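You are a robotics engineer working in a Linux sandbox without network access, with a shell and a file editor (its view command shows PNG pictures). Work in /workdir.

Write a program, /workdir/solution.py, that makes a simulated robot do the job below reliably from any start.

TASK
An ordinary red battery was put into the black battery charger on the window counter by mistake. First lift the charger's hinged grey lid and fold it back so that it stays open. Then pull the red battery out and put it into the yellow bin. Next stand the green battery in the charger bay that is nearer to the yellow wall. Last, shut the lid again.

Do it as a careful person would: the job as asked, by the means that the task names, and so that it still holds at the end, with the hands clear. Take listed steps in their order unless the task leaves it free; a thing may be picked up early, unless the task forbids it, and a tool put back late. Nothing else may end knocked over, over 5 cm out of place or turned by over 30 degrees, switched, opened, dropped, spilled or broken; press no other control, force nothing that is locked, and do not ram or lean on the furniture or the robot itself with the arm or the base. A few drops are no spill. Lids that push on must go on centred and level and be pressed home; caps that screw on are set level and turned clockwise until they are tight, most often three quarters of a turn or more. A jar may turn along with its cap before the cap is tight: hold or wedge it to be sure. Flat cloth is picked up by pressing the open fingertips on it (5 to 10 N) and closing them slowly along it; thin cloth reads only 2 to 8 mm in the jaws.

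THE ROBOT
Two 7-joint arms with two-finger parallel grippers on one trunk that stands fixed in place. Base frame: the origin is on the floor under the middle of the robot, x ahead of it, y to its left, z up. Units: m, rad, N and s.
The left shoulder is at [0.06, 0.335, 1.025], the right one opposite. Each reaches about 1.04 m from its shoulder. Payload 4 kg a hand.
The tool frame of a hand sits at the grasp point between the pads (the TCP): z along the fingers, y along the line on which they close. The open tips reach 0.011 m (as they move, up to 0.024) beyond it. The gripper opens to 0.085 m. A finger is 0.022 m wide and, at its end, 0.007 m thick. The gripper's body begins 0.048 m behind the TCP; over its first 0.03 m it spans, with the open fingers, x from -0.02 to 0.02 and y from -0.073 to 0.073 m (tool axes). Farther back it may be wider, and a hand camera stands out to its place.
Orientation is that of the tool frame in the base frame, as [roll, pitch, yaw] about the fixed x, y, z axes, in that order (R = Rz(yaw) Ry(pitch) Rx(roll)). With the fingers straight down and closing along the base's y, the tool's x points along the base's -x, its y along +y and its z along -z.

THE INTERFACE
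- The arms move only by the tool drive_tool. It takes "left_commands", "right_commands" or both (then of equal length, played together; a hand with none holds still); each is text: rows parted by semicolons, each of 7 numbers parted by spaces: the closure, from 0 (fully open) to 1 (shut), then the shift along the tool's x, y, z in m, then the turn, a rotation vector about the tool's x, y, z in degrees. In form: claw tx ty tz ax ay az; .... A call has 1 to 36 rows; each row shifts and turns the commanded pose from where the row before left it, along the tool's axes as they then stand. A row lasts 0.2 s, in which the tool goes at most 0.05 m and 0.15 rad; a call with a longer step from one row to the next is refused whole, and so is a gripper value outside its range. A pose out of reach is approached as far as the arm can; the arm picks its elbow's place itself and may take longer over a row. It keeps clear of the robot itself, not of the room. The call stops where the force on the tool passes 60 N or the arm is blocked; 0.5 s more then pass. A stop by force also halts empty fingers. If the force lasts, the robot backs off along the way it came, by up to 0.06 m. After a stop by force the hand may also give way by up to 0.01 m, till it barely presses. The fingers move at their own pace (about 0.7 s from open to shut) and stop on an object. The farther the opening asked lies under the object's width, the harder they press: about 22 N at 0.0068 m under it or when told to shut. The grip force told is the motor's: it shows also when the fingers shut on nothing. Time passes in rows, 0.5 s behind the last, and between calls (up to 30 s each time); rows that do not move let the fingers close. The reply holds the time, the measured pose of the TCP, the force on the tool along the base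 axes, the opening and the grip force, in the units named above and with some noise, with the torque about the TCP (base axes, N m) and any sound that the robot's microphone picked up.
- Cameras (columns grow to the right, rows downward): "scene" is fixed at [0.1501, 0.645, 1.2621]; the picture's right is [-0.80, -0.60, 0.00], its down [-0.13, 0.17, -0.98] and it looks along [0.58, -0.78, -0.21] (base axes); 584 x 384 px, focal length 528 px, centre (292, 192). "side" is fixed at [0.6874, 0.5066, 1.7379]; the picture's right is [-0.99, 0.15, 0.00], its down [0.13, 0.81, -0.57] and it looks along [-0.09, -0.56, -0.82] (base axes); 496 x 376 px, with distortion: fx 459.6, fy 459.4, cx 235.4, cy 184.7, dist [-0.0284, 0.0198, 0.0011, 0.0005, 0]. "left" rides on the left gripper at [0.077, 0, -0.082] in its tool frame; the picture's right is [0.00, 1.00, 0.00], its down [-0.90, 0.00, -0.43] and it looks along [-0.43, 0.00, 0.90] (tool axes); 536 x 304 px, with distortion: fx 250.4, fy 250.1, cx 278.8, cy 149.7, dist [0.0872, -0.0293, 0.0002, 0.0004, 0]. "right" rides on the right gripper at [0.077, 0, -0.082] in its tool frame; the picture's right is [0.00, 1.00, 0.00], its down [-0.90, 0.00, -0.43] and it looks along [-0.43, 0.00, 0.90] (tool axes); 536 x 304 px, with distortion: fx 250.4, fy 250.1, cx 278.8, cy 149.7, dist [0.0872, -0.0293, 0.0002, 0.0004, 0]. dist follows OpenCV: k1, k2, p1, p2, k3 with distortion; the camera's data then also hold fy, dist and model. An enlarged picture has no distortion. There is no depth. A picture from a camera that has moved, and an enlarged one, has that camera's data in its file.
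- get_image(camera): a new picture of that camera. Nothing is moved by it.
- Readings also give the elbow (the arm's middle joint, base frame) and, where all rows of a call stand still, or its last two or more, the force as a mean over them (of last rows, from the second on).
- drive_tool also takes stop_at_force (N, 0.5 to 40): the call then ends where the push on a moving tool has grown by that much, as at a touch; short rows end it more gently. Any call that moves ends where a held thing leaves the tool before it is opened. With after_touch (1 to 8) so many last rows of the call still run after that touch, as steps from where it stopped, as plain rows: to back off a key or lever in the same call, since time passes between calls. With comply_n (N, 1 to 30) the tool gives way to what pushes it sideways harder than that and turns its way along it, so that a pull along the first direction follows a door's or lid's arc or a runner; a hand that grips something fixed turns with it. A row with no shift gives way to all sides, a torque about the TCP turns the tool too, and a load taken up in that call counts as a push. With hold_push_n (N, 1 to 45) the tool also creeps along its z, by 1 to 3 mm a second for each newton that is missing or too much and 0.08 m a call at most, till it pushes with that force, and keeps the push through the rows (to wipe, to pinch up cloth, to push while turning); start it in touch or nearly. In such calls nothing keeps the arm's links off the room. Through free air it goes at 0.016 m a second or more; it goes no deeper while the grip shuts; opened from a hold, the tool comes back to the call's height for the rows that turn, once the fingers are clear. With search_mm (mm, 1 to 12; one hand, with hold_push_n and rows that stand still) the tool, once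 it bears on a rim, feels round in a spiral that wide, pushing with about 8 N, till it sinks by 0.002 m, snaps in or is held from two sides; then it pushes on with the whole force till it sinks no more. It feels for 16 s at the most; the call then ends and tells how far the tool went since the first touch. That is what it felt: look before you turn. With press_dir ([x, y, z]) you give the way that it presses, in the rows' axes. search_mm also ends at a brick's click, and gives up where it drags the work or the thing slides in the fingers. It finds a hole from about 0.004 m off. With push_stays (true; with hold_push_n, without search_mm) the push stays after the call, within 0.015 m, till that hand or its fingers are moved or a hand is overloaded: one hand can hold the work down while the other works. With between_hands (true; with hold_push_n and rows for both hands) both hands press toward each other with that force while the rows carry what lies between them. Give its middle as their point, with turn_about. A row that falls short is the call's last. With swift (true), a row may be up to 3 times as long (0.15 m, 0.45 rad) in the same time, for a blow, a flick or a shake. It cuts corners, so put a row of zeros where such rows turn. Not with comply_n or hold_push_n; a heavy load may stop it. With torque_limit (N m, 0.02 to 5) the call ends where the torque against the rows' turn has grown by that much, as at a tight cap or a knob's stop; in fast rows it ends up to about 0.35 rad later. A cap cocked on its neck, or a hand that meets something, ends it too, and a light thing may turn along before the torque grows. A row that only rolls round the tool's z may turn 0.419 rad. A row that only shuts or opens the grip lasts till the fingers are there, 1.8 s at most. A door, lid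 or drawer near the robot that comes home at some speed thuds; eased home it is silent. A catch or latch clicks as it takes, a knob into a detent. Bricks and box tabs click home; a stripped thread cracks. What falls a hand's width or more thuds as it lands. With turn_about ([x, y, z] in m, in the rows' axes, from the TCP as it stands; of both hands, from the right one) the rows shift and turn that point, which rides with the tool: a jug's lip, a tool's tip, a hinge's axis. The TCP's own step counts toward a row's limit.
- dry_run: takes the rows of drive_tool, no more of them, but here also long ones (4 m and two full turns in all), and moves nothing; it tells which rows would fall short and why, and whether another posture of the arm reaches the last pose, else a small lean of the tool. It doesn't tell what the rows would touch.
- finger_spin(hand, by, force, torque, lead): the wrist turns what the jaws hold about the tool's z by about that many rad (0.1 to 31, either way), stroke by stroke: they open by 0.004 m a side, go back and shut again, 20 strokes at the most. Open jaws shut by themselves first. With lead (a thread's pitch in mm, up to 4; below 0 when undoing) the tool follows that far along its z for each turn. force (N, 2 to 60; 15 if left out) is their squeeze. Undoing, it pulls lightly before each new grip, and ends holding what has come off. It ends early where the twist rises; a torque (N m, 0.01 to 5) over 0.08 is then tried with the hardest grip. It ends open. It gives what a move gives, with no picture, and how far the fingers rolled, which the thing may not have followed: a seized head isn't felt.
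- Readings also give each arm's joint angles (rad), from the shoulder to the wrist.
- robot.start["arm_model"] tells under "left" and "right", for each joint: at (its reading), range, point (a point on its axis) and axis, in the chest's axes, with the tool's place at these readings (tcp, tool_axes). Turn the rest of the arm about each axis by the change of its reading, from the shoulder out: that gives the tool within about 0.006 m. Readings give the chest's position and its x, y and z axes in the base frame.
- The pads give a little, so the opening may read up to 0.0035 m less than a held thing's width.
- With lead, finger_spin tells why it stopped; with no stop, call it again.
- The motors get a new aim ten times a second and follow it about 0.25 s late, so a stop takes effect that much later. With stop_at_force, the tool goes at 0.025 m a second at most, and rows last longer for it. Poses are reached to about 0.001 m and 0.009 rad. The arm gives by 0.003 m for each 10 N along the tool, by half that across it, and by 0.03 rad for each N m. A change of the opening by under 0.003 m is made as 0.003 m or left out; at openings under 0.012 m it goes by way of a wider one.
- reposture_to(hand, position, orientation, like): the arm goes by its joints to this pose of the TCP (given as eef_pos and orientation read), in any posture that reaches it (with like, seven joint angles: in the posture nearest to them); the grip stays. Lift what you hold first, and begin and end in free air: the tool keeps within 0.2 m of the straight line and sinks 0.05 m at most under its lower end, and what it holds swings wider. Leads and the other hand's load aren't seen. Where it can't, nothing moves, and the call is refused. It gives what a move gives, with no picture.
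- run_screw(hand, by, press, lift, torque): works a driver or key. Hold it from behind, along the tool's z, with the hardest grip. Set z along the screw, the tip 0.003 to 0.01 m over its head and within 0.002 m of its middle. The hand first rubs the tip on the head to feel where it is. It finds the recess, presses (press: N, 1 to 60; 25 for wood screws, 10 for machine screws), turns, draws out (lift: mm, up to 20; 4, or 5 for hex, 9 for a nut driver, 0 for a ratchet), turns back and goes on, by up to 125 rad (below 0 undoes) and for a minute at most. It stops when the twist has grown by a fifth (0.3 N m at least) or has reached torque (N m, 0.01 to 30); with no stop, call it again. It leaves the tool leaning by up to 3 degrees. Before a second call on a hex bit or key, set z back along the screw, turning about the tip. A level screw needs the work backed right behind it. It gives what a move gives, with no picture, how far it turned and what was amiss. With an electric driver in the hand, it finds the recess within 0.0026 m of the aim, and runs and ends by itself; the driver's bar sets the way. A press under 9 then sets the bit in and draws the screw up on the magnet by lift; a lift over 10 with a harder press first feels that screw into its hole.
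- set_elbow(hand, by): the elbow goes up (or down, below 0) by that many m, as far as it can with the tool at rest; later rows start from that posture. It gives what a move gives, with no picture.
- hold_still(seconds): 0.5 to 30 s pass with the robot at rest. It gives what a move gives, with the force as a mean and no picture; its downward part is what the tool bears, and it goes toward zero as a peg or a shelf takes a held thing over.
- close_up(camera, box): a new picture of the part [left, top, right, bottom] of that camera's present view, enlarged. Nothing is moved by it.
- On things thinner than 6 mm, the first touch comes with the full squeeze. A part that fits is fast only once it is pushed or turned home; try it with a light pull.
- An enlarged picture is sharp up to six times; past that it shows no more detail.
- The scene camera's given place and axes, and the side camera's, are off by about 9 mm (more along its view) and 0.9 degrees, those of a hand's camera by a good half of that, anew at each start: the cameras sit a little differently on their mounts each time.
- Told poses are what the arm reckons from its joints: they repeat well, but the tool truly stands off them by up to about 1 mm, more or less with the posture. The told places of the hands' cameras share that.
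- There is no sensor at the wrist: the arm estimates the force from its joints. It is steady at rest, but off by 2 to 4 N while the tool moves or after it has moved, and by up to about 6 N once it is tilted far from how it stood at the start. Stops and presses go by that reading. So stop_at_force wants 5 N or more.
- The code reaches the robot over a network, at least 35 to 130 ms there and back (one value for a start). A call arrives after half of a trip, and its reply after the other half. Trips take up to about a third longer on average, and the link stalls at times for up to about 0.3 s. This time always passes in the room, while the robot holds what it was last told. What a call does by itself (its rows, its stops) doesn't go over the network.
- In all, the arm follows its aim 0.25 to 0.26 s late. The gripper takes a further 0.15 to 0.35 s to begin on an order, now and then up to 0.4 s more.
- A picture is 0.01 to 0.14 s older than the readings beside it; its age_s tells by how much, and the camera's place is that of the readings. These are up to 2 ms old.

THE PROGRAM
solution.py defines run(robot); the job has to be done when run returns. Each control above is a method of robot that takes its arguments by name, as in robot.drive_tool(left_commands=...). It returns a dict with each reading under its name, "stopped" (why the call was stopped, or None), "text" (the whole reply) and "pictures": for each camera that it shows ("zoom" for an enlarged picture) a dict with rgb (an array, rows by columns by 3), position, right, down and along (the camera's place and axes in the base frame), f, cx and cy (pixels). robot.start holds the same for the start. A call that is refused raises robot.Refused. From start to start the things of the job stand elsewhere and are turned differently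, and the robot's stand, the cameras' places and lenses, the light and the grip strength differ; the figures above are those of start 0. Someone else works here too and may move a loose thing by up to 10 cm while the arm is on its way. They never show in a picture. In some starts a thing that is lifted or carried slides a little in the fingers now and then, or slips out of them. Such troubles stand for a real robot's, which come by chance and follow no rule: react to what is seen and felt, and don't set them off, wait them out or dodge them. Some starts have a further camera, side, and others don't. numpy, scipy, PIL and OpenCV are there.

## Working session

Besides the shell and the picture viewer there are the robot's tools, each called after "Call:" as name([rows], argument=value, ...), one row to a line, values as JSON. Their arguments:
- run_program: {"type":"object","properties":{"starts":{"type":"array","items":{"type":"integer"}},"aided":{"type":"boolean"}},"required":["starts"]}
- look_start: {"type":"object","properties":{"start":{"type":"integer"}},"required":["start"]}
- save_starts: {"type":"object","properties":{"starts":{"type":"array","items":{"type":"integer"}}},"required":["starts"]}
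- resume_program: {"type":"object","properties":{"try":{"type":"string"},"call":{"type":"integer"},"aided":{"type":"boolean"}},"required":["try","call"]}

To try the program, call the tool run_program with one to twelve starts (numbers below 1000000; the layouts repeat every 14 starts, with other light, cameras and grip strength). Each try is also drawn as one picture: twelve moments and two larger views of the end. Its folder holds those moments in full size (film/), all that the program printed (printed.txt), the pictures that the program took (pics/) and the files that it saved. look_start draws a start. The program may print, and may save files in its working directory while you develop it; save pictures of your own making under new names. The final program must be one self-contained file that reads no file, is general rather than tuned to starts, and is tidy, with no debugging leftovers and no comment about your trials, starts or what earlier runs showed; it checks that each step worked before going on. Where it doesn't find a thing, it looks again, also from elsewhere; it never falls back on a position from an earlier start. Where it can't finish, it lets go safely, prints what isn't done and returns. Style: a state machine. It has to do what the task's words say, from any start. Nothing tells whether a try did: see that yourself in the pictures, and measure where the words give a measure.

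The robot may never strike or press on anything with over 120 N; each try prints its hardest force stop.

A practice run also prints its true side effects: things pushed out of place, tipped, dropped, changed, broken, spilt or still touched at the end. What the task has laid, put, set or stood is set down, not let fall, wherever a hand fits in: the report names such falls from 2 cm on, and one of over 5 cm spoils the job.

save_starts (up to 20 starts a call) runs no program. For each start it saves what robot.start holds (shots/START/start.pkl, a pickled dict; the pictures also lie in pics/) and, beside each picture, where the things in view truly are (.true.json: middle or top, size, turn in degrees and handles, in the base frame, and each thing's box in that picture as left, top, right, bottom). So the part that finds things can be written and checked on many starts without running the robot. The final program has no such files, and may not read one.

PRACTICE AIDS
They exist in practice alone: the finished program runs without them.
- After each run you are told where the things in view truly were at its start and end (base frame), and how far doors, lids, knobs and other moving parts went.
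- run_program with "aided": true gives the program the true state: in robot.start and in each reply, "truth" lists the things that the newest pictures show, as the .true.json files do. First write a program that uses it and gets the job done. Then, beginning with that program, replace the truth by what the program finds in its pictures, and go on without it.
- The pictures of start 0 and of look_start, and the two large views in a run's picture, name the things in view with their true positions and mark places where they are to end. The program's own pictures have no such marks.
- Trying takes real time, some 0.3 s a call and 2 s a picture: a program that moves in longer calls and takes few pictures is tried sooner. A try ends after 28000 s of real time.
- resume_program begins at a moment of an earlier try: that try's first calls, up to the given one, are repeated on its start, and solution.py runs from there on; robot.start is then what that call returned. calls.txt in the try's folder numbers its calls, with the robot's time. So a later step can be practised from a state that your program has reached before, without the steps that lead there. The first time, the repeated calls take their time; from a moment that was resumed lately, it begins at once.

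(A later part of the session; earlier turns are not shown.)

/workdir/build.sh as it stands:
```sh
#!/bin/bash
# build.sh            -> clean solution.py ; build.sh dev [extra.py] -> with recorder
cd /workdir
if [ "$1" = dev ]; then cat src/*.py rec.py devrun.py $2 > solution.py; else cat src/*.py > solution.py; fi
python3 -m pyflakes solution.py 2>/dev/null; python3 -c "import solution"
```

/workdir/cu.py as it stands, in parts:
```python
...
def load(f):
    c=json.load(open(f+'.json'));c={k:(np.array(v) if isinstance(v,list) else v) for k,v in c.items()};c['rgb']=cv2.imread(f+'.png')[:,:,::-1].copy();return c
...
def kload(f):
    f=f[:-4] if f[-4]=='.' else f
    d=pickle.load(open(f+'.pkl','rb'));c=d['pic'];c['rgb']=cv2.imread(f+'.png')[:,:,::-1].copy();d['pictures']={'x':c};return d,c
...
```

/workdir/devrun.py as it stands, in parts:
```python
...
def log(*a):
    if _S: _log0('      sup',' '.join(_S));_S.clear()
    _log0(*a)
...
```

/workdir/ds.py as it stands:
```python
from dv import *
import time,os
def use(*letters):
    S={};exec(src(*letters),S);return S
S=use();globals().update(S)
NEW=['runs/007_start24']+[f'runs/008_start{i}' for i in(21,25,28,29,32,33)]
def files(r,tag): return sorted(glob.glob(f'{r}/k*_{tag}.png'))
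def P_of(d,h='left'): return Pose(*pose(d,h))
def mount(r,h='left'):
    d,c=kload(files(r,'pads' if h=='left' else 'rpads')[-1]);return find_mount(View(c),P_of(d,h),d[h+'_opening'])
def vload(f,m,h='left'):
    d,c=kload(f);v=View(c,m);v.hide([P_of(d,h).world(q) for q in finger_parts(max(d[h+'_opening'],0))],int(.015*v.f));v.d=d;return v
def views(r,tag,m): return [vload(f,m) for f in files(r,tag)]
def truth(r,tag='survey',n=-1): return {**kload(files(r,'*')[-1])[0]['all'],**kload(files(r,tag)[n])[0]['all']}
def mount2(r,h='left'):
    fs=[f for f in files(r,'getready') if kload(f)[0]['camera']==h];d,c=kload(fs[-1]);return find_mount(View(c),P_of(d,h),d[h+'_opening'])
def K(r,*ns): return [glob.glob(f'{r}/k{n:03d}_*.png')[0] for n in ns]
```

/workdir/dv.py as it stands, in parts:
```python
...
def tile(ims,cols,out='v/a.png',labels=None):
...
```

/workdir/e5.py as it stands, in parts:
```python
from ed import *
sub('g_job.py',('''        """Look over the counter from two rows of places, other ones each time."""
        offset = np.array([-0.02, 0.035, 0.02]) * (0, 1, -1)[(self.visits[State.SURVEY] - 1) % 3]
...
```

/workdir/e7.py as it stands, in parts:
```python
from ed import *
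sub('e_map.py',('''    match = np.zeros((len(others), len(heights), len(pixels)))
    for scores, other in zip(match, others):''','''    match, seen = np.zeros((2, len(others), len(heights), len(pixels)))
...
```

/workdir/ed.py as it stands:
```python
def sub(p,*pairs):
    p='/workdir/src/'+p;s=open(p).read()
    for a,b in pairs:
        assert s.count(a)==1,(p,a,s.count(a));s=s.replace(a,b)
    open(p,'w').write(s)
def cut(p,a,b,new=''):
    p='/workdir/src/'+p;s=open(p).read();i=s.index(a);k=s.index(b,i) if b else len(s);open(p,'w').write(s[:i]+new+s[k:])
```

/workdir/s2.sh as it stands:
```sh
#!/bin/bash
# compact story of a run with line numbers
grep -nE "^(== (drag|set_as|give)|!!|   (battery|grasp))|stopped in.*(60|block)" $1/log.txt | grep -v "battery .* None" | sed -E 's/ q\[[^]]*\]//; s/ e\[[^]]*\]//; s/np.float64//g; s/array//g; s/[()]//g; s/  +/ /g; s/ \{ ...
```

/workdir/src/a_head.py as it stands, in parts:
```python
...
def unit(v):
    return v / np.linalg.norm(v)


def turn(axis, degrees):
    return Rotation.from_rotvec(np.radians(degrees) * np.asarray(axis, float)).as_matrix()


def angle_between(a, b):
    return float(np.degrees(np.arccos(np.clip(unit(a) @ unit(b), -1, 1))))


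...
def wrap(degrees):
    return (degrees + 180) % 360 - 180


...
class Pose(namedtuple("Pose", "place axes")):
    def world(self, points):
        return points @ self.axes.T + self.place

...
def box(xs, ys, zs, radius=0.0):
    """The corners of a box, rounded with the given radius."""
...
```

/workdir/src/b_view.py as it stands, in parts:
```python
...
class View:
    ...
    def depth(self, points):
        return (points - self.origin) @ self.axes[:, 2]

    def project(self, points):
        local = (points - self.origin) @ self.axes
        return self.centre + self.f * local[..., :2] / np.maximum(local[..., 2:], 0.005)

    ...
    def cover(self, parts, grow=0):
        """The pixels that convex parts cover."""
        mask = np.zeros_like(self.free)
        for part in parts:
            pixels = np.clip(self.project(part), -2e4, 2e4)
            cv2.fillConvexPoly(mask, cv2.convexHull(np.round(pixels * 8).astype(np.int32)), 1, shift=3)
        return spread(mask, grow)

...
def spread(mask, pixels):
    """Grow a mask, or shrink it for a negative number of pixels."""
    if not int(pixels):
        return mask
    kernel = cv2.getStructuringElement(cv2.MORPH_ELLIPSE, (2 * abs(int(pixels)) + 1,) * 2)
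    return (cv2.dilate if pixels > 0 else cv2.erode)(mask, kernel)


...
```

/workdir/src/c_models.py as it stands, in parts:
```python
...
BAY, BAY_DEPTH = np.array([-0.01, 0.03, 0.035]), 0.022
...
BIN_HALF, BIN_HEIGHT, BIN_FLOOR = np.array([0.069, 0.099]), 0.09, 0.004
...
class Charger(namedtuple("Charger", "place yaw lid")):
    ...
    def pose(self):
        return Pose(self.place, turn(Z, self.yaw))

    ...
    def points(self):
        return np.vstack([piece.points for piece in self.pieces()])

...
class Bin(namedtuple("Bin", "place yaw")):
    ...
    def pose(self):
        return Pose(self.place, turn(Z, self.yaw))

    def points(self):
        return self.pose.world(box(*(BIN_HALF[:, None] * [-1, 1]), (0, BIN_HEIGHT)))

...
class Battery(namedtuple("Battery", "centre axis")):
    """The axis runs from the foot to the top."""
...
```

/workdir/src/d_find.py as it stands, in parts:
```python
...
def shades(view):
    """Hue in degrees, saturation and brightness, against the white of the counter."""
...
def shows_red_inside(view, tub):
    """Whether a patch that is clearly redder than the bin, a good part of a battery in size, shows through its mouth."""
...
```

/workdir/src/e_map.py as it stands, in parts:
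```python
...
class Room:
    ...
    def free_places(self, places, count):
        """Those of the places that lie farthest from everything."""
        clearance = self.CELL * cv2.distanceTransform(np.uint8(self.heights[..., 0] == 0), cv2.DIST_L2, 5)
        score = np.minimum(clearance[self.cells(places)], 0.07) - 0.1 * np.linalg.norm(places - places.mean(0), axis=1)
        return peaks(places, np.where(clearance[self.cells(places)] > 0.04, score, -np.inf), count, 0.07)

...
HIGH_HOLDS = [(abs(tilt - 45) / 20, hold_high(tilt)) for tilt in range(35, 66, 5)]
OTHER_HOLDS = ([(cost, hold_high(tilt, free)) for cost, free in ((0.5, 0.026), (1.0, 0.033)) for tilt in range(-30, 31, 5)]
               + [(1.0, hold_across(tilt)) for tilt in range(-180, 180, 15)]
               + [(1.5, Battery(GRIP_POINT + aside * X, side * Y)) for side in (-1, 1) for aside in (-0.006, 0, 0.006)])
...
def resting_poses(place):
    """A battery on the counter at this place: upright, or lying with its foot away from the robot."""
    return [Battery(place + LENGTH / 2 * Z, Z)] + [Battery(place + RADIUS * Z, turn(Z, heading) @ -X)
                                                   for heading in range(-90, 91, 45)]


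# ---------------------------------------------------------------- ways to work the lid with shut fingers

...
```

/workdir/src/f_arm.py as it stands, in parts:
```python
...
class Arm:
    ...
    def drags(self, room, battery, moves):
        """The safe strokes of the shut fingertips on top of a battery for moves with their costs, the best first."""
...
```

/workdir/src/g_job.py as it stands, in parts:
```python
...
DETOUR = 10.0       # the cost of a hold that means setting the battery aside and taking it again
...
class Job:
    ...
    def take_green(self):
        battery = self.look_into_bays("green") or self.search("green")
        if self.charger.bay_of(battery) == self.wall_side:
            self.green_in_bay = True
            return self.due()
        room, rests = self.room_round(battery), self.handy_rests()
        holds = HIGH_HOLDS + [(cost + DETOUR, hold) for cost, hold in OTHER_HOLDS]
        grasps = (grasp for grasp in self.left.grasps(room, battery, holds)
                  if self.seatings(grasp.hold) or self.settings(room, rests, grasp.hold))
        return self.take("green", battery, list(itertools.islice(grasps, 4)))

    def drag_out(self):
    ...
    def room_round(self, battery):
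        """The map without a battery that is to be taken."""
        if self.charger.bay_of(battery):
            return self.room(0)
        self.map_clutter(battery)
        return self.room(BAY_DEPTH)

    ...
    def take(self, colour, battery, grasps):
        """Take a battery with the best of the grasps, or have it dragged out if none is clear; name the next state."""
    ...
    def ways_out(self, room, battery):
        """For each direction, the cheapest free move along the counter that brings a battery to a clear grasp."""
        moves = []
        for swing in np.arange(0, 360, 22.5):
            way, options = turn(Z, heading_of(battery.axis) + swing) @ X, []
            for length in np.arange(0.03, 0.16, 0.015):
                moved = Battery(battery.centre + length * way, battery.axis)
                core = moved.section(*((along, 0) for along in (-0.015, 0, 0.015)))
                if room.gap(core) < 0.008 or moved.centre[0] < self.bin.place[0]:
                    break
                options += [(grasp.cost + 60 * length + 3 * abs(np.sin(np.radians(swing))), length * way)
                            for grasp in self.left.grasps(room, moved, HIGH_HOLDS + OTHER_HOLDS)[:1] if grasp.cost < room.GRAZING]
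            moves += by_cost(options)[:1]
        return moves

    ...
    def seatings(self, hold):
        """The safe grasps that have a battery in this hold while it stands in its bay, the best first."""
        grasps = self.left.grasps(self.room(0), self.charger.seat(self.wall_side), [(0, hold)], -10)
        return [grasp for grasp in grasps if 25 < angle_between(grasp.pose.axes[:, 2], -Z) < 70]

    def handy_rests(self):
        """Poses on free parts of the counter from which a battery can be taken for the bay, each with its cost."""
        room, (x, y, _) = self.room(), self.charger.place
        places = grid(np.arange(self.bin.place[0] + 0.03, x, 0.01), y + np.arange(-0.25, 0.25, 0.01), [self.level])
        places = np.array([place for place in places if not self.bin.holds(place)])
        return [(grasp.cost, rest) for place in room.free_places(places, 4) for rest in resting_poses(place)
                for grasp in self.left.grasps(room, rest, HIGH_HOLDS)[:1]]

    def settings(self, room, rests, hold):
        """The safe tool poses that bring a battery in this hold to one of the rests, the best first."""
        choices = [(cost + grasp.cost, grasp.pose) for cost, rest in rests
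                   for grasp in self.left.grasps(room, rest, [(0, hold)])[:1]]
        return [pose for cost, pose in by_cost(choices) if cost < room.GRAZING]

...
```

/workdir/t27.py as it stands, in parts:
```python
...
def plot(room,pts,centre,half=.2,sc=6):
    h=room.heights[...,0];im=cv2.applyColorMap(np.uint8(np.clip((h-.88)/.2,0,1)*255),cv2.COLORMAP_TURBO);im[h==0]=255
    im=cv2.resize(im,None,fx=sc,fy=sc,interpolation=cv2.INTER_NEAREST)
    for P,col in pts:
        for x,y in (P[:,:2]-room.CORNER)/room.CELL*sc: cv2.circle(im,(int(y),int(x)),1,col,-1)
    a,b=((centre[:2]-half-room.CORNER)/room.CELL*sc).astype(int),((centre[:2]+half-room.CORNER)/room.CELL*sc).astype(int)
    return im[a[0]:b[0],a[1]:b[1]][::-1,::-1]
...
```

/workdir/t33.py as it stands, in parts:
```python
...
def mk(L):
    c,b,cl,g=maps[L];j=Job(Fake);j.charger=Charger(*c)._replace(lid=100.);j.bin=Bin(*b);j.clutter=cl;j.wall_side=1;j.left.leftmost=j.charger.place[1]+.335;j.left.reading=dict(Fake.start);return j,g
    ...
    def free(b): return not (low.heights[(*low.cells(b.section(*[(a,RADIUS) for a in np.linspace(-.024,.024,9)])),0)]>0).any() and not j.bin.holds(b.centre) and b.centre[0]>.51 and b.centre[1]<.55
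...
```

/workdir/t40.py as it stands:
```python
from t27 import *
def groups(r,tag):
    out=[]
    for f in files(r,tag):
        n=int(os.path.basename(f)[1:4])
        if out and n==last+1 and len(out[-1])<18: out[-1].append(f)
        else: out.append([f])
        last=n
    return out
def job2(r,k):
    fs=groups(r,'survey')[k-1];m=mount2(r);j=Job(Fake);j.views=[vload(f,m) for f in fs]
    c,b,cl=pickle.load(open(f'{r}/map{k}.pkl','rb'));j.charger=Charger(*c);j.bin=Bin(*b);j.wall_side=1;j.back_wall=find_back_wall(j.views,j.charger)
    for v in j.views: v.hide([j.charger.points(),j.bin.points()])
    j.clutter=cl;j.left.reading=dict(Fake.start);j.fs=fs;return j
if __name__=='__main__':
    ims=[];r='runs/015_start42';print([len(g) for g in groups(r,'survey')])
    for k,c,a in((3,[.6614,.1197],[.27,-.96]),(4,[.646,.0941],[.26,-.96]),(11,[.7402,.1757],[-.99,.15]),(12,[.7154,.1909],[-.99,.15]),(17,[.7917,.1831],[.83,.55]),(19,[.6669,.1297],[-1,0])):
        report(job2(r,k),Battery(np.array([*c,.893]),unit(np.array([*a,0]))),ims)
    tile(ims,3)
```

```bash
cd /workdir && python3 - <<'E'
from ed import *
sub('e_map.py',('''# ---------------------------------------------------------------- ways to work''','''def release_poses(rest):
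    """Where to let go of a battery for a rest, with the costs: for a lying one, an end may still be up a little."""
    if rest.axis[2] > 0.5:
        return [(0, rest)]
    sloped = [Battery(rest.centre, turn(np.cross(Z, rest.axis), slope) @ rest.axis) for slope in range(-30, 31, 15)]
    return [(10 * abs(pose.axis[2]), Battery(pose.centre + (pose.top - rest.top) * Z, pose.axis)) for pose in sloped]


# ---------------------------------------------------------------- ways to work'''))
sub('g_job.py',('''        return [(grasp.cost, rest) for place in room.free_places(places, 4) for rest in resting_poses(place)
                for grasp in self.left.grasps(room, rest, HIGH_HOLDS)[:1]]
''','''        rests = [(grasp.cost, rest) for place in room.free_places(places, 4) for rest in resting_poses(place)
                 for grasp in self.left.grasps(room, rest, HIGH_HOLDS)[:1] if grasp.cost < room.GRAZING]
        return [(cost + toll, pose) for cost, rest in rests for toll, pose in release_poses(rest)]
'''),
('"""Poses on free parts of the counter from which a battery can be taken for the bay, each with its cost."""','"""Where to let go of a battery on free parts of the counter so that it can be taken for the bay, with the costs."""'),
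('''        room, rests = self.room_round(battery), self.handy_rests()
        holds = HIGH_HOLDS + [(cost + DETOUR, hold) for cost, hold in OTHER_HOLDS]
        grasps = (grasp for grasp in self.left.grasps(room, battery, holds)
                  if self.seatings(grasp.hold) or self.settings(room, rests, grasp.hold))
        return self.take("green", battery, list(itertools.islice(grasps, 4)))
''','''        return self.take("green", battery, self.grasps_for_bay(self.room_round(battery), battery))
'''),
('''    def handy_rests(self):''','''    def grasps_for_bay(self, room, battery):
        """The best grasps that lead to the bay, at once or by way of setting the battery aside."""
        rests, holds = self.handy_rests(), HIGH_HOLDS + [(cost + DETOUR, hold) for cost, hold in OTHER_HOLDS]
        grasps = (grasp for grasp in self.left.grasps(room, battery, holds)
                  if self.seatings(grasp.hold) or self.settings(room, rests, grasp.hold))
        return list(itertools.islice(grasps, 4))

    def handy_rests(self):'''),
('''        """For each direction, the cheapest free move along the counter that brings a battery to a clear grasp."""''',
'''        """For each direction, the cheapest free move along the counter that brings a battery to a clear grasp.

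        Crosswise it tends to roll out from under the fingertips after a short way, so that is a last resort.
        """'''),
('''                options += [(grasp.cost + 60 * length + 3 * abs(np.sin(np.radians(swing))), length * way)''',
'''                options += [(grasp.cost + 60 * length + 40 * np.sin(np.radians(swing)) ** 8, length * way)'''))
E
./build.sh dev; cat > t54.py <<'E'
# the whole plan for a green battery at each simulated drop place
from t33 import *
import sys,functools
from t15 import th
cases=pickle.load(open('cases.pkl','rb'));k=int(sys.argv[1]);J={};out=[];t0=time.time()
def ok(j,room,b):
    g=j.grasps_for_bay(room,b);return g[0].cost if g else np.inf
for i,(L,b,hit) in enumerate(cases):
    if i%2!=k: continue
    if L not in J:
        j,g=mk(L);R=j.handy_rests();j.handy_rests=lambda R=R:R;J[L]=j,j.room(BAY_DEPTH)
    j,room=J[L];b=Battery(*b);t=time.time();c=ok(j,room,b);row=[i,L,c,time.time()-t]
    if c>=25:
        a=j.left.grasps(room,b,HIGH_HOLDS+OTHER_HOLDS);row.append(a[0].cost if a else np.inf)
        s=j.left.drags(room,b,j.ways_out(room,b))
        if s:
            mv=s[0][1].place-s[0][0].place;row+=[min(angle_between(mv,b.axis),angle_between(mv,-b.axis)),np.linalg.norm(mv),ok(j,room,Battery(b.centre+mv,b.axis))]
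    out.append(row)
pickle.dump(out,open(f'plan{k}.pkl','wb'));print(time.time()-t0)
E
cat > t55.py <<'E'
import pickle,numpy as np
R=pickle.load(open('plan0.pkl','rb'))+pickle.load(open('plan1.pkl','rb'));n=len(R)
print('direct',sum(r[2]<10 for r in R),'detour',sum(10<=r[2]<25 for r in R),'drag',sum(r[2]>=25 for r in R),'max time',round(max(r[3] for r in R),1))
D=[r for r in R if r[2]>=25]
print('clear grasp but unusable',[(r[0],r[1],round(r[4],1),round(min(r[2],999))) for r in D if r[4]<25])
print('no drag',[(r[0],r[1]) for r in D if len(r)==5])
print('crosswise',[(r[0],r[1]) for r in D if len(r)>5 and r[5]>50])
print('still not OK after drag',[(r[0],r[1],round(min(r[7],999))) for r in D if len(r)>5 and r[7]>=25])
E
(python3 t54.py 0 & python3 t54.py 1; wait); python3 t55.py
```

```text
223.00936245918274
262.4377236366272
direct 36 detour 147 drag 81 max time 1.0
clear grasp but unusable [(210, 12, np.float64(15.3), 25)]
no drag [(202, 12)]
crosswise [(192, 12), (196, 12), (218, 1), (13, 4), (35, 0), (221, 1)]
still not OK after drag [(116, 11, 25)]
```

```bash
cd /workdir && ./build.sh dev x_drop.py
```

```text
(no output)
```

Call:
run_program(starts=[70,80,49], aided=true)

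```text
start 70: the program ran to its end; ended at 1601 s after 1371 calls; force stops 0; side effects: none; picture: runs/017_start70/film.png
truly, at the start (base frame, m): battery charger lid middle [0.903, 0.12, 0.973], turned to -0.0 degrees (shut 0.0, open 100.0); battery middle [0.888, 0.15, 0.94], turned 0.0 degrees; parts bin middle [0.627, -0.043, 0.925], turned -163.0 degrees; rechargeable battery middle [0.829, 0.221, 0.905], turned -85.0 degrees; battery charger first bay top [0.888, 0.15, 0.915], turned -90.0 degrees; light bulb middle [0.668, 0.26, 0.945], turned -90.0 degrees; light bulb middle [0.668, 0.35, 0.945], turned -90.0 degrees; light bulb middle [0.668, 0.44, 0.945], turned -90.0 degrees; bulb rack middle [0.668, 0.35, 0.897], turned -90.0 degrees
truly, at the end (base frame, m): battery charger lid middle [0.903, 0.12, 0.973], turned to -0.0 degrees (shut 0.0, open 100.0); battery middle [0.624, -0.042, 0.897], turned 106.0 degrees; parts bin middle [0.625, -0.044, 0.925], turned -163.0 degrees; rechargeable battery middle [0.888, 0.15, 0.94], turned 120.0 degrees; battery charger first bay top [0.888, 0.15, 0.915], turned -90.0 degrees; light bulb middle [0.668, 0.35, 0.945], turned -90.0 degrees; light bulb middle [0.668, 0.26, 0.945], turned -90.0 degrees; light bulb middle [0.668, 0.44, 0.945], turned -90.0 degrees; hard disk middle [0.648, -0.4, 0.965], turned -90.0 degrees; bulb rack middle [0.668, 0.35, 0.897], turned -90.0 degrees; disk stand middle [0.648, -0.4, 0.911], turned -90.0 degrees
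truly, parts that move: battery charger lid turns from 0 (shut) to 100 (open) degrees: -0 at the start, -0 to 99.2 on the way, -0 at the end; camera head turns from -90 (shut) to 90 (open) degrees: -0 at the start, -0 to -0 on the way, -0 at the end; bulb tester test switch turns from -28 (shut) to 28 (open) degrees: -28 at the start, -28 to -28 on the way, -28 at the end; window counter first drawer slides from 0 (shut) to 335 (open) mm: 0 at the start, 0 to 0 on the way, 0 at the end; window counter second drawer slides from 0 (shut) to 335 (open) mm: 0 at the start, 0 to 0 on the way, 0 at the end; camera recorder left key slides from 0 (shut) to 3 (open) mm: -0 at the start, -0 to -0 on the way, -0 at the end; camera recorder right key slides from 0 (shut) to 3 (open) mm: -0 at the start, -0 to -0 on the way, -0 at the end
BIN_RED: the battery slipped out of the fingers
BIN_RED: the battery slipped out of the fingers
BIN_RED: the battery slipped out of the fingers
TAKE_RED: the left hand did not get where it was sent
TAKE_RED: the left hand did not get where it was sent
STAND_GREEN: the battery slipped out of the fingers
STAND_GREEN: the battery slipped out of the fingers
STAND_GREEN: the battery slipped out of the fingers
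Done: the red battery is in the bin, the green one in the charger, and the lid is shut.

start 80: the program ran to its end; ended at 2356 s after 2343 calls; force stops 0; side effects: dry cell on the floor; picture: runs/017_start80/film.png
truly, at the start (base frame, m): battery charger lid middle [0.903, 0.07, 0.973], turned to -0.0 degrees (shut 0.0, open 100.0); battery middle [0.888, 0.1, 0.94], turned 0.0 degrees; parts bin middle [0.611, -0.112, 0.925], turned -172.0 degrees; rechargeable battery middle [0.736, 0.224, 0.905], turned 34.0 degrees; battery charger first bay top [0.888, 0.1, 0.915], turned -90.0 degrees; light bulb middle [0.668, 0.21, 0.945], turned -90.0 degrees
truly, at the end (base frame, m): battery charger lid middle [0.957, 0.07, 1.027], turned to 99.3 degrees (shut 0.0, open 100.0); parts bin middle [0.606, -0.114, 0.925], turned -170.0 degrees; rechargeable battery middle [0.736, 0.224, 0.905], turned 34.0 degrees; battery charger first bay top [0.888, 0.1, 0.915], turned -90.0 degrees; light bulb middle [0.668, 0.3, 0.945], turned -90.0 degrees; light bulb middle [0.668, 0.39, 0.945], turned -90.0 degrees; light bulb middle [0.668, 0.21, 0.945], turned -90.0 degrees; hard disk middle [0.648, -0.45, 0.965], turned -90.0 degrees; bulb rack middle [0.668, 0.3, 0.897], turned -90.0 degrees; cable pack middle [0.622, 0.695, 1.343], turned 0.0 degrees; disk stand middle [0.648, -0.45, 0.911], turned -90.0 degrees
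truly, parts that move: battery charger lid turns from 0 (shut) to 100 (open) degrees: -0 at the start, -0 to 99.3 on the way, 99.3 at the end; bulb tester test switch turns from -28 (shut) to 28 (open) degrees: -28 at the start, -28 to -28 on the way, -28 at the end; window counter first drawer slides from 0 (shut) to 335 (open) mm: 0 at the start, 0 to 0 on the way, 0 at the end; window counter second drawer slides from 0 (shut) to 335 (open) mm: 0 at the start, 0 to 0 on the way, 0 at the end; camera head turns from -90 (shut) to 90 (open) degrees: -0 at the start, -0 to -0 on the way, -0 at the end; camera recorder left key slides from 0 (shut) to 3 (open) mm: -0 at the start, -0 to -0 on the way, -0 at the end; camera recorder right key slides from 0 (shut) to 3 (open) mm: -0 at the start, -0 to -0 on the way, -0 at the end
BIN_RED: the battery slipped out of the fingers
BIN_RED: the battery slipped out of the fingers
BIN_RED: the battery slipped out of the fingers
TAKE_RED: the red battery is not to be seen
TAKE_RED: the red battery is not to be seen
TAKE_RED: the red battery is not to be seen
TAKE_RED: the red battery is not to be seen
TAKE_RED: the red battery is not to be seen
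TAKE_RED: the red battery is not to be seen
TAKE_RED: the red battery is not to be seen
TAKE_RED: the red battery is not to be seen
TAKE_RED: the red battery is not to be seen
TAKE_RED: the red battery is not to be seen
TAKE_RED: the red battery is not to be seen
TAKE_RED: the red battery is not to be seen
TAKE_RED: the red battery is not to be seen
TAKE_RED: the red battery is not to be seen
TAKE_RED: the red battery is not to be seen
TAKE_RED: the red battery is not to be seen
TAKE_RED: the red battery is not to be seen
TAKE_RED: the red battery is not to be seen
TAKE_RED: the red battery is not to be seen
TAKE_RED: the red battery is not to be seen
TAKE_RED: the red battery is not to be seen
TAKE_RED: the red battery is not to be seen
Not done: put the red battery into the bin; stand the green battery in its bay; shut the lid.

start 49: the program ran to its end; ended at 1744 s after 1777 calls; force stops 0; side effects: charge cell on the floor; dry cell was dropped, not set down; battery was let fall 12 cm into its place; picture: runs/017_start49/film.png
truly, at the start (base frame, m): battery charger lid middle [0.853, 0.17, 0.973], turned to -0.0 degrees (shut 0.0, open 100.0); battery middle [0.838, 0.2, 0.94], turned 0.0 degrees; parts bin middle [0.591, -0.081, 0.925], turned 178.0 degrees; rechargeable battery middle [0.796, 0.295, 0.905], turned -69.0 degrees; battery charger first bay top [0.838, 0.2, 0.915], turned -90.0 degrees; light bulb middle [0.618, 0.31, 0.945], turned -90.0 degrees; light bulb middle [0.618, 0.4, 0.945], turned -90.0 degrees; light bulb middle [0.618, 0.49, 0.945], turned -90.0 degrees; hard disk middle [0.598, -0.35, 0.965], turned -90.0 degrees; bulb rack middle [0.618, 0.4, 0.897], turned -90.0 degrees; disk stand middle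 [0.598, -0.35, 0.911], turned -90.0 degrees
truly, at the end (base frame, m): battery charger lid middle [0.907, 0.17, 1.028], turned to 98.4 degrees (shut 0.0, open 100.0); battery middle [0.832, 0.3, 0.893], turned -1.0 degrees; parts bin middle [0.591, -0.081, 0.925], turned 178.0 degrees; rechargeable battery middle [0.257, 0.079, 0.013], turned -148.0 degrees; battery charger first bay top [0.838, 0.2, 0.915], turned -90.0 degrees; light bulb middle [0.618, 0.31, 0.945], turned -90.0 degrees; light bulb middle [0.618, 0.4, 0.945], turned -90.0 degrees; light bulb middle [0.618, 0.49, 0.945], turned -90.0 degrees; hard disk middle [0.598, -0.35, 0.965], turned -90.0 degrees; bulb rack middle [0.618, 0.4, 0.897], turned -90.0 degrees; disk stand middle [0.598, -0.35, 0.911], turned -90.0 degrees
truly, parts that move: battery charger lid turns from 0 (shut) to 100 (open) degrees: -0 at the start, -0 to 98.4 on the way, 98.4 at the end; bulb tester test switch turns from -28 (shut) to 28 (open) degrees: -28 at the start, -28 to -28 on the way, -28 at the end; camera head turns from -90 (shut) to 90 (open) degrees: -0 at the start, -0 to -0 on the way, -0 at the end; camera recorder left key slides from 0 (shut) to 3 (open) mm: -0 at the start, -0 to -0 on the way, -0 at the end; camera recorder right key slides from 0 (shut) to 3 (open) mm: -0 at the start, -0 to -0 on the way, -0 at the end; window counter first drawer slides from 0 (shut) to 335 (open) mm: 0 at the start, 0 to 0 on the way, 0 at the end; camera recorder record key slides from 0 (shut) to 3 (open) mm: -0 at the start, -0 to -0 on the way, -0 at the end; window counter second drawer slides from 0 (shut) to 335 (open) mm: 0 at the start, 0 to 0 on the way, 0 at the end
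TAKE_RED: the battery slipped out of the fingers
TAKE_RED: the battery is not where it was
BIN_RED: the battery slipped out of the fingers
TAKE_GREEN: the battery is not where it was
STAND_GREEN: the battery slipped out of the fingers
TAKE_GREEN: the green battery is not to be seen
TAKE_GREEN: the green battery is not to be seen
TAKE_GREEN: the green battery is not to be seen
TAKE_GREEN: the green battery is not to be seen
TAKE_GREEN: the green battery is not to be seen
TAKE_GREEN: the green battery is not to be seen
TAKE_GREEN: the green battery is not to be seen
TAKE_GREEN: the green battery is not to be seen
TAKE_GREEN: the green battery is not to be seen
TAKE_GREEN: the green battery is not to be seen
TAKE_GREEN: the green battery is not to be seen
TAKE_GREEN: the green battery is not to be seen
TAKE_GREEN: the green battery is not to be seen
TAKE_GREEN: the green battery is not to be seen
TAKE_GREEN: the green battery is not to be seen
TAKE_GREEN: the green battery is not to be seen
TAKE_GREEN: the green battery is not to be seen
TAKE_GREEN: the green battery is not to be seen
TAKE_GREEN: the green battery is not to be seen
TAKE_GREEN: the green battery is not to be seen
Not done: stand the green battery in its bay; shut the lid.
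```

```bash
cd /workdir; for s in 70 80 49; do echo "#### $s"; N=48 W=120 ./s2.sh runs/017_start$s | grep -v "not to be seen" | head -44; done
```

```text
#### 70
88: battery red [0.8856, 0.15 , 0.9393], [0., 0., 1.] [-2.4, 0. , -0.7], 0
104: grasp cost [0.33, 0.41, 0.5] 60
107:!! INDUCED DROP red near [0.8391 0.1154 1.0214]
109:!! bin_red the battery slipped out of the fingers
206: battery red [0.7299, 0.0352, 0.893 ], [0.81, 0.59, 0. ] [-0.1, 1.2, 0. ], 90
207: grasp cost [] 0
208:== drag_out
314: battery red [0.7613, 0.0856, 0.893 ], [ 0.81, 0.59, -0. ] [0.3, 0.6, 0. ], 90
330: grasp cost [3.24, 3.27, 3.35] 25
333:!! INDUCED DROP red near [0.7614 0.0855 1.018 ]
335:!! bin_red the battery slipped out of the fingers
432: battery red [0.7597, 0.0874, 0.893 ], [ 0.78, 0.62, -0. ] [-0.3, 0.4, 0. ], 90
448: grasp cost [3.22, 3.22, 3.86] 25
451:!! INDUCED DROP red near [0.7073 0.0337 1.0178]
453:!! bin_red the battery slipped out of the fingers
550: battery red [ 0.8219, -0.0244, 0.893 ], [ 1. , -0.08, -0. ] [-0.1, -0.4, 0. ], 90
563:!! take the left hand did not get where it was sent
661: battery red [ 0.8211, -0.0243, 0.893 ], [ 1. , -0.08, -0. ] [-0.9, -0.3, 0. ], 90
674:!! take the left hand did not get where it was sent
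772: battery red [ 0.8216, -0.0243, 0.893 ], [ 1. , -0.08, -0. ] [-0.4, -0.3, 0. ], 90
773: grasp cost [] 0
774:== drag_out
880: battery red [ 0.8457, -0.0041, 0.893 ], [ 1. , -0.07, -0. ] [0.7, 0.9, 0. ], 90
881: grasp cost [34.5] 1
882:== drag_out
988: battery red [0.8186, 0.0089, 0.893 ], [ 1. , -0.06, -0. ] [0.6, 0.9, 0. ], 90
1004: grasp cost [4.72] 1
1042: battery green [0.8287, 0.222 , 0.905 ], [0., 0., 1.] [-0.3, 1. , 0. ], 0
1058: grasp cost [1.99, 2.0, 2.0] 4
1061:!! INDUCED DROP green near [0.7992 0.1849 1.0015]
1063:!! watch_charger the battery slipped out of the fingers
1150: battery green [0.9147, 0.2409, 0.893 ], [-0.84, -0.54, 0. ] [-0.3, 0.9, 0. ], 90
1151: grasp cost [] 0
1152:== drag_out
1245: battery green [0.8257, 0.2281, 0.893 ], [-0.84, -0.54, 0. ] [-0.3, 1.1, 0. ], 90
1261: grasp cost [9.61, 9.84, 9.94] 4
1264:!! INDUCED DROP green near [0.7662 0.1564 1.0273]
1266:!! watch_charger the battery slipped out of the fingers
1353: battery green [0.7034, 0.0958, 0.905 ], [-0., -0., -1.] [-0.6, 0.8, 0. ], 180
1369: grasp cost [14.41, 16.08, 19.89] 4
1371:== set_aside
1461: battery green [0.7729, 0.2056, 0.893 ], [-0.77, -0.64, 0. ] [-0.1, 0.6, 0. ], 90
1477: grasp cost [5.74, 6.03, 6.25] 4
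1480:!! INDUCED DROP green near [0.756 0.1734 1.0121]
#### 80
87: battery red [0.8871, 0.0988, 0.9399], [0., 0., 1.] [-0.9, -1.2, -0.1], 0
103: grasp cost [0.35, 0.39, 0.52] 54
106:!! INDUCED DROP red near [0.7724 0.0104 1.0244]
108:!! bin_red the battery slipped out of the fingers
205: battery red [0.6185, 0.0319, 0.893 ], [ 0.71, -0.7 , -0. ] [-0.5, -1.1, 0. ], 90
221: grasp cost [1.79, 2.2, 4.04] 16
227:!! INDUCED DROP red near [0.6098 0.0358 0.9567]
229:!! bin_red the battery slipped out of the fingers
326: battery red [0.6069, 0.0305, 0.893 ], [ 0.7 , -0.72, -0. ] [-0.1, -0.5, 0. ], 90
342: grasp cost [1.8, 2.21, 3.42] 13
348:!! INDUCED DROP red near [0.4834 0.2966 1.1906]
350:!! bin_red the battery slipped out of the fingers
2749:== give_up
#### 49
88: battery red [0.8366, 0.1996, 0.94 ], [0., 0., 1.] [-1.4, -0.4, 0. ], 0
102:!! INDUCED DROP red near [0.8379 0.1998 0.9828]
104:!! take the battery slipped out of the fingers
180: battery red [0.8292, 0.1976, 0.9398], [0., 0., 1.] [-8.8, -1.4, -0.2], 0
187:!! take the battery is not where it was
263: battery red [0.837 , 0.1982, 0.9398], [0., 0., 1.] [-1. , -0.8, -0.2], 0
279: grasp cost [0.29, 0.45, 0.45] 81
282:!! INDUCED DROP red near [0.8192 0.177 1.0336]
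284:!! bin_red the battery slipped out of the fingers
383: battery green [0.7959, 0.2948, 0.905 ], [0., 0., 1.] [-0.1, -0.2, 0. ], 0
390:!! take the battery is not where it was
477: battery green [0.737 , 0.3334, 0.905 ], [0., 0., 1.] [-1. , -0.6, 0. ], 0
493: grasp cost [2.79, 3.05, 3.05] 4
496:!! INDUCED DROP green near [0.713 0.2539 1.0188]
498:!! watch_charger the battery slipped out of the fingers
2153:== give_up
```

```bash
cd /workdir && f(){ sed -n "$2p" runs/017_start$1/log.txt | grep -v "err \[" | sed -E 's/ o-?0[^ ]* g[^ ]*//; s/  +/ /g' | cut -c1-${3:-200}; }; f 70 551,563; echo; f 80 341,348; echo; f 49 362,383 150; ls runs/017_start49/k*takered.png | tail -8
```

```text
481.6 takered l [0.6977 0.0831 1.0319] t50 h-40 F[1.1, 2.0, 0.5] q[-0.5 0.9 -1.3 1.6 1.3 0.5 -0.5] e[0.34 0.49 1.29] 
 dry 'every row is in reach'
484.6 takered l [ 0.8124 -0.0229 0.9598] t30 h-5 F[-0.5, 1.7, -0.4] q[ 0.4 1.2 -0.9 0.4 1.2 1.3 -0.7] e[0.42 0.2 1.19] 
 sup bat0.88
485.4 takered l [ 0.8122 -0.0231 0.9597] t30 h-5 F[-0.6, 1.7, -0.4] q[ 0.4 1.2 -0.9 0.4 1.2 1.3 -0.7] e[0.43 0.2 1.19] 
488.5 takered l [ 0.8129 -0.0229 0.9211] t30 h-5 F[0.6, 1.4, 0.3] q[ 0.3 1.2 -0.9 0.5 1.2 1.2 -0.7] e[0.43 0.21 1.18] {'stop_at_force': 6.0} ["stopped in row 13 (left hand): the force on the tool chan
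489.7 takered l [ 0.8127 -0.0235 0.921 ] t30 h-5 F[0.4, 1.0, 0.2] q[ 0.3 1.2 -0.9 0.6 1.2 1.2 -0.7] e[0.43 0.21 1.18] {'stop_at_force': 6.0} ["stopped in row 3 (left hand): the force on the tool chang
!! take the left hand did not get where it was sent

 grasp cost [np.float64(1.8), np.float64(2.21), np.float64(3.42)] 13
== bin_red
 dry 'left hand would fall short: row 12, 13, 14 (row 12: joint 7 at its end (1 is at the shoulder); short by 0.017 m and 0.105 rad; another posture of the arm reaches the last pose)'
 dry 'left hand would fall short: row 11, 12 (row 11: joint 7 at its end (1 is at the shoulder); short by 0.016 m and 0.07 rad; another posture of the arm reaches the last pose)'
 dry 'left hand would fall short: row 12, 13, 14, 15 (row 12: joint 7 at its end (1 is at the shoulder); short by 0.015 m and 0.105 rad; another posture of the arm reaches the last pose)'
 dry 'every row is in reach'
!! INDUCED DROP red near [0.4834 0.2966 1.1906]

 dry 'every row is in reach'
306.3 takered l [ 0.5328 -0.0468 1.126 ] t20 h-30 F[1.2, -0.5, -0.6] q[ 0.2 0.7 -1.2 1. 0.8 1.5 -0.6] e[0.31 0.29 1.36] 
== take_green
 dry 'every row is in reach'
309.0 takegreen l [0.6795 0.1709 1.0792] t55 h-0 F[-0.2, -0.6, 0.2] q[-0.1 0.4 -0.7 1.8 1.5 0.6 -1.6] e[0.22 0.36 1.41] 
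 sup cha0.98 cha0.98 cha0.98
 charger [-1. 0. -0.1] 0.5 lid 98.8 98.4
 sup bat0.06 bat0.05
 battery green None 
 dry 'every row is in reach'
311.4 takegreen l [0.6721 0.1824 1.0333] t50 h40 F[-0.6, 0.7, 0.8] q[ 0.3 0.7 -0.5 1.4 1.3 1.3 -1.9] e[0.31 0.26 1.35] 
 dry 'every row is in reach'
313.4 takegreen l [0.6486 0.283 1.0461] t45 h-0 F[0.6, 0.1, -0.4] q[-0.6 0.4 -0.9 1.9 1.2 0.5 -1.1] e[0.19 0.42 1.41] 
 dry 'every row is in reach'
315.6 takegreen l [0.6939 0.3661 1.0579] t40 h-40 F[-1.0, -0.8, 0.2] q[-0.9 1.1 -1.8 1.3 1. 1.2 0.2] e[0.28 0.64 1.21] 
 sup bat0.87 bat0.87 bat0.45 bat0.14 bat0.81 bat0.81 bat0.59 bat0.15
 battery green (array([0.7959, 0.2948, 0.905 ]), array([0., 0., 1.])) (array([-0.1, -0.2, 0. ]), 0)
runs/017_start49/k042_takered.png
runs/017_start49/k061_takered.png
runs/017_start49/k062_takered.png
runs/017_start49/k063_takered.png
runs/017_start49/k064_takered.png
runs/017_start49/k083_takered.png
runs/017_start49/k084_takered.png
runs/017_start49/k085_takered.png
```

```bash
cd /workdir && cat > t56.py <<'E'
from t40 import *
r='runs/017_start49';m=mount2(r);f=K(r,85)[0];v=vload(f,m);t=v.d['all']['parts bin'];tub=Bin(np.array([*t['centre'][:2],.88]),t['yaw']+90)
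c,b,_=pickle.load(open(r+'/map4.pkl','rb'));tub=Bin(*b);print(tub,t['centre'],t['yaw'])
mouth=v.cover([tub.pose.world(box(*((BIN_HALF-.004)[:,None]*[-1,1]),(BIN_HEIGHT,BIN_HEIGHT)))])*v.free
h,s,b=shades(v);red=wrap(np.median(h[mouth>0])-h);p=spread(np.uint8((21<red)&(red<70)&(s>.5))*mouth,-1);print(np.median(h[mouth>0]),p.sum()*(v.depth(tub.place)/v.f)**2*1e5,shows_red_inside(v,tub))
im=np.uint8(v.rgb[...,::-1]).copy();im2=im.copy();im2[p>0]=(255,0,0);cv2.drawContours(im2,cv2.findContours(mouth,0,1)[0],-1,(0,255,0))
j=job2('runs/017_start70',5);b=Battery(np.array([.8219,-.0244,.893]),unit(np.array([1,-.08,0])));room=j.room_round(b)
fs=[f for f in files('runs/017_start70','takered')];near=[f for f in fs if abs(kload(f)[0]['left_eef_pos'][2]-.9598)<.002 and abs(kload(f)[0]['left_eef_pos'][0]-.8124)<.002]
tile([im,im2,cv2.imread(near[0]),cv2.resize(plot(room,[(b.points(),(0,160,0))],b.centre,.12,5),(304,304))],2)
E
python3 t56.py
```

```text
Bin(place=array([ 0.5914, -0.0812,  0.88  ]), yaw=np.float64(-1.488288110319531)) [0.591, -0.081, 0.925] 178.0
44.51275 11.199956592380905 True
```

View /workdir/v/a.png

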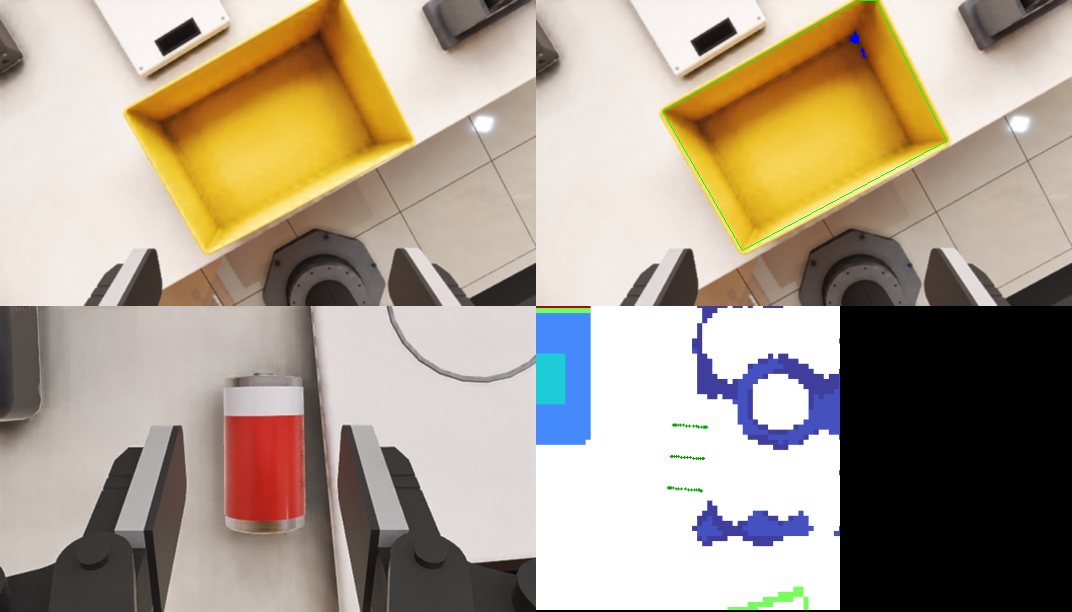

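```bash
cd /workdir && cat > t57.py <<'E'
import re,glob,numpy as np
# natural slips: where they happened and where the battery ended
n=0
for r in sorted(glob.glob('runs/009_*')+glob.glob('runs/01[026]_*')+glob.glob('runs/01[89]_*')+glob.glob('runs/02*')):
    if 'INDUCED' in open(r+'/log.txt').read(): continue
    held=None;pend=None;out=[]
    for l in open(r+'/log.txt'):
        m=re.match(r'([\d.]+) (\w+) l \[([^]]*)\] .* o([-\d.]+) g([-\d.]+)',l)
        if m:
            t,p,o,g=float(m[1]),np.array(m[3].split(),float),float(m[4]),float(m[5])
            if held is None and g>10 and o>.015: held=[t,p,0,p];n+=1
            elif held:
                held[2]+=np.linalg.norm(p-held[3]);v=p-held[3];held[3]=p
                if o<.013: pend=p;out.append(f'{m[2]} +{t-held[0]:.1f}s {held[2]*100:.0f}cm z{p[2]:.2f}');held=None
                elif g<5: held=None
        m=re.match(r'   battery (\w+) \(array\(\[([^]]*)\]\)',l)
        if m and pend is not None:
            c=np.array(m[2].split(','),float);out[-1]+=f' -> {((c-pend)[:2]*100).round()}';pend=None
    if out: print(r[5:],*out,sep=' | ')
print('holds',n)
E
python3 t57.py
```

```text
010_start25 | binred +13.2s 74cm z0.96
012_start25 | takered +1.5s 4cm z1.00 -> [ 1. -0.]
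012_start35 | binred +5.2s 34cm z1.06 -> [ 0. 10.] | standgreen +10.8s 38cm z1.06 -> [-2. -3.]
012_start39 | takered +2.4s 5cm z1.02 -> [ 1. -0.] | binred +3.7s 12cm z1.05 -> [20. 17.]
012_start40 | binred +57.0s 310cm z1.06 -> [23. 12.]
016_start56 | takegreen +2.1s 5cm z0.98 -> [5. 2.]
016_start66 | setaside +4.0s 11cm z1.04 -> [-1.  6.]
holds 36
```

```bash
cd /workdir && cat > t58.py <<'E'
from ds import *
D=[]
for r in sorted(glob.glob('runs/009_*')+glob.glob('runs/01[02567]_*')):
    m=mount2(r);cnt={0:0,1:0}
    for f in (files(r,'binred')+files(r,'takered')):
        d=pickle.load(open(f[:-3]+'pkl','rb'))
        if d['left_opening']<.08: continue
        T=d['all'];t=T['parts bin'];tub=Bin(np.array([*t['centre'][:2],.88]),t['yaw']+90)
        inside=tub.holds(np.array(T['battery']['centre'])) or 'binred' in f
        if cnt[int(inside)]>=6: continue
        v=vload(f,m)
        if np.linalg.norm(v.project(tub.place+.03*Z)/v.free.shape[::-1]-.5)>.25: continue
        mouth=v.cover([tub.pose.world(box(*((BIN_HALF-.004)[:,None]*[-1,1]),(BIN_HEIGHT,BIN_HEIGHT)))])*v.free
        if mouth.sum()<5000: continue
        cnt[int(inside)]+=1;h,s,b=shades(v)
        D.append(dict(name=f[5:8]+f[14:21],inside=inside,seen='battery' in d['seen'],mouth=mouth,h=h.astype('f2'),s=s.astype('f2'),b=b.astype('f2'),k=(v.depth(tub.place)/v.f)**2*1e5,rgb=np.uint8(v.rgb)))
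pickle.dump(D,open('bins.pkl','wb'));print(len(D),sum(d['inside'] for d in D))
E
python3 t58.py; cat > t59.py <<'E'
from ds import *
D=pickle.load(open('bins.pkl','rb'))
def area(d,f):
    h,s,b=(d[k].astype('f4') for k in 'hsb');m=d['mouth']>0
    return spread(np.uint8(f(wrap(np.median(h[m])-h),s,b/np.median(b[m])))*d['mouth'],-1).sum()*d['k']
for name,f in {'h21':lambda r,s,b:(r>21)&(r<70)&(s>.5),'h25':lambda r,s,b:(r>25)&(r<70)&(s>.5),'h21b.5':lambda r,s,b:(r>21)&(r<70)&(s>.5)&(b>.5),
  'lin30':lambda r,s,b:(r+30*np.minimum(b,1)>40)&(r<70)&(s>.5)&(r>14),'lin20':lambda r,s,b:(r+20*np.minimum(b,1)>34)&(r<70)&(s>.5),'lin20b':lambda r,s,b:(r+20*np.minimum(b,1)>37)&(r<70)&(s>.5)}.items():
    A=np.array([area(d,f) for d in D]);i=np.array([d['inside'] for d in D]);sn=np.array([d['seen'] for d in D])
    print(name,'empty top',np.sort(A[~i])[-4:].round(1),'in',np.sort(A[i]).round().astype(int).tolist())
E
python3 t59.py
```

```text
85 39
h21 empty top [ 0.4  1.  10.3 41.3] in [0, 0, 0, 0, 0, 0, 0, 0, 0, 0, 0, 2, 3, 4, 6, 8, 8, 13, 13, 16, 18, 20, 22, 25, 27, 27, 59, 60, 61, 62, 71, 71, 72, 72, 72, 76, 78, 79, 80]
h25 empty top [ 0.4  0.9 10.1 41.3] in [0, 0, 0, 0, 0, 0, 0, 0, 0, 0, 0, 0, 0, 0, 0, 0, 1, 1, 1, 3, 3, 13, 15, 15, 18, 20, 53, 54, 55, 57, 65, 67, 67, 68, 68, 68, 71, 71, 75]
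h21b.5 empty top [ 0.4  0.9 10.3 41.3] in [0, 0, 0, 0, 0, 0, 0, 0, 0, 0, 0, 2, 3, 4, 6, 8, 8, 13, 13, 16, 18, 20, 22, 25, 27, 27, 57, 59, 60, 62, 71, 71, 72, 72, 72, 76, 78, 79, 79]
lin30 empty top [ 0.4  1.  10.3 41.3] in [0, 0, 0, 0, 0, 0, 0, 0, 0, 9, 9, 16, 18, 19, 20, 21, 21, 22, 28, 29, 38, 38, 41, 41, 50, 54, 63, 65, 67, 70, 76, 77, 78, 79, 81, 84, 86, 87, 88]
lin20 empty top [ 0.4  1.  10.3 41.3] in [0, 0, 0, 0, 0, 0, 0, 0, 0, 5, 6, 14, 16, 17, 19, 20, 20, 20, 24, 27, 28, 28, 31, 33, 37, 39, 62, 64, 66, 69, 76, 77, 77, 78, 81, 83, 84, 85, 86]
lin20b empty top [ 0.4  0.9 10.3 41.3] in [0, 0, 0, 0, 0, 0, 0, 0, 0, 0, 0, 9, 10, 12, 13, 15, 16, 17, 20, 22, 23, 25, 26, 29, 31, 31, 59, 62, 63, 66, 74, 74, 75, 75, 78, 79, 81, 82, 83]
```

```bash
cd /workdir && cat >> t59.py <<'E'
f=lambda r,s,b:(r+20*np.minimum(b,1)>34)&(r<70)&(s>.5)
A=np.array([area(d,f) for d in D]);ims=[]
sel=[k for k in np.argsort(-A) if not D[k]['inside']][:3]+[k for k in np.argsort(A) if D[k]['inside']][:12]
for k in sel:
    d=D[k];x,y,w,h=cv2.boundingRect(d['mouth']);im=cv2.resize(d['rgb'][y:y+h,x:x+w,::-1],(250,200)).copy()
    cv2.putText(im,f"{d['name']} {int(d['inside'])} {A[k]:.0f}",(2,14),0,.45,(255,0,0),1);ims.append(im)
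tile(ims,5)
print([ (d['name'],round(a,1)) for d,a in zip(D,A) if 'start49' in d['name'] or '017' in d['name']])
E
python3 t59.py | tail -1
```

```text
[('01749/k085', np.float64(0.0)), ('01770/k239', np.float64(81.0)), ('01770/k042', np.float64(41.3)), ('01770/k043', np.float64(0.4)), ('01770/k044', np.float64(0.0)), ('01770/k068', np.float64(0.0)), ('01770/k069', np.float64(0.0)), ('01770/k070', np.float64(10.3)), ('01780/k042', np.float64(0.0)), ('01780/k043', np.float64(0.0)), ('01780/k044', np.float64(0.0)), ('01780/k070', np.float64(0.0)), ('01780/k071', np.float64(0.0)), ('01780/k072', np.float64(0.0))]
```

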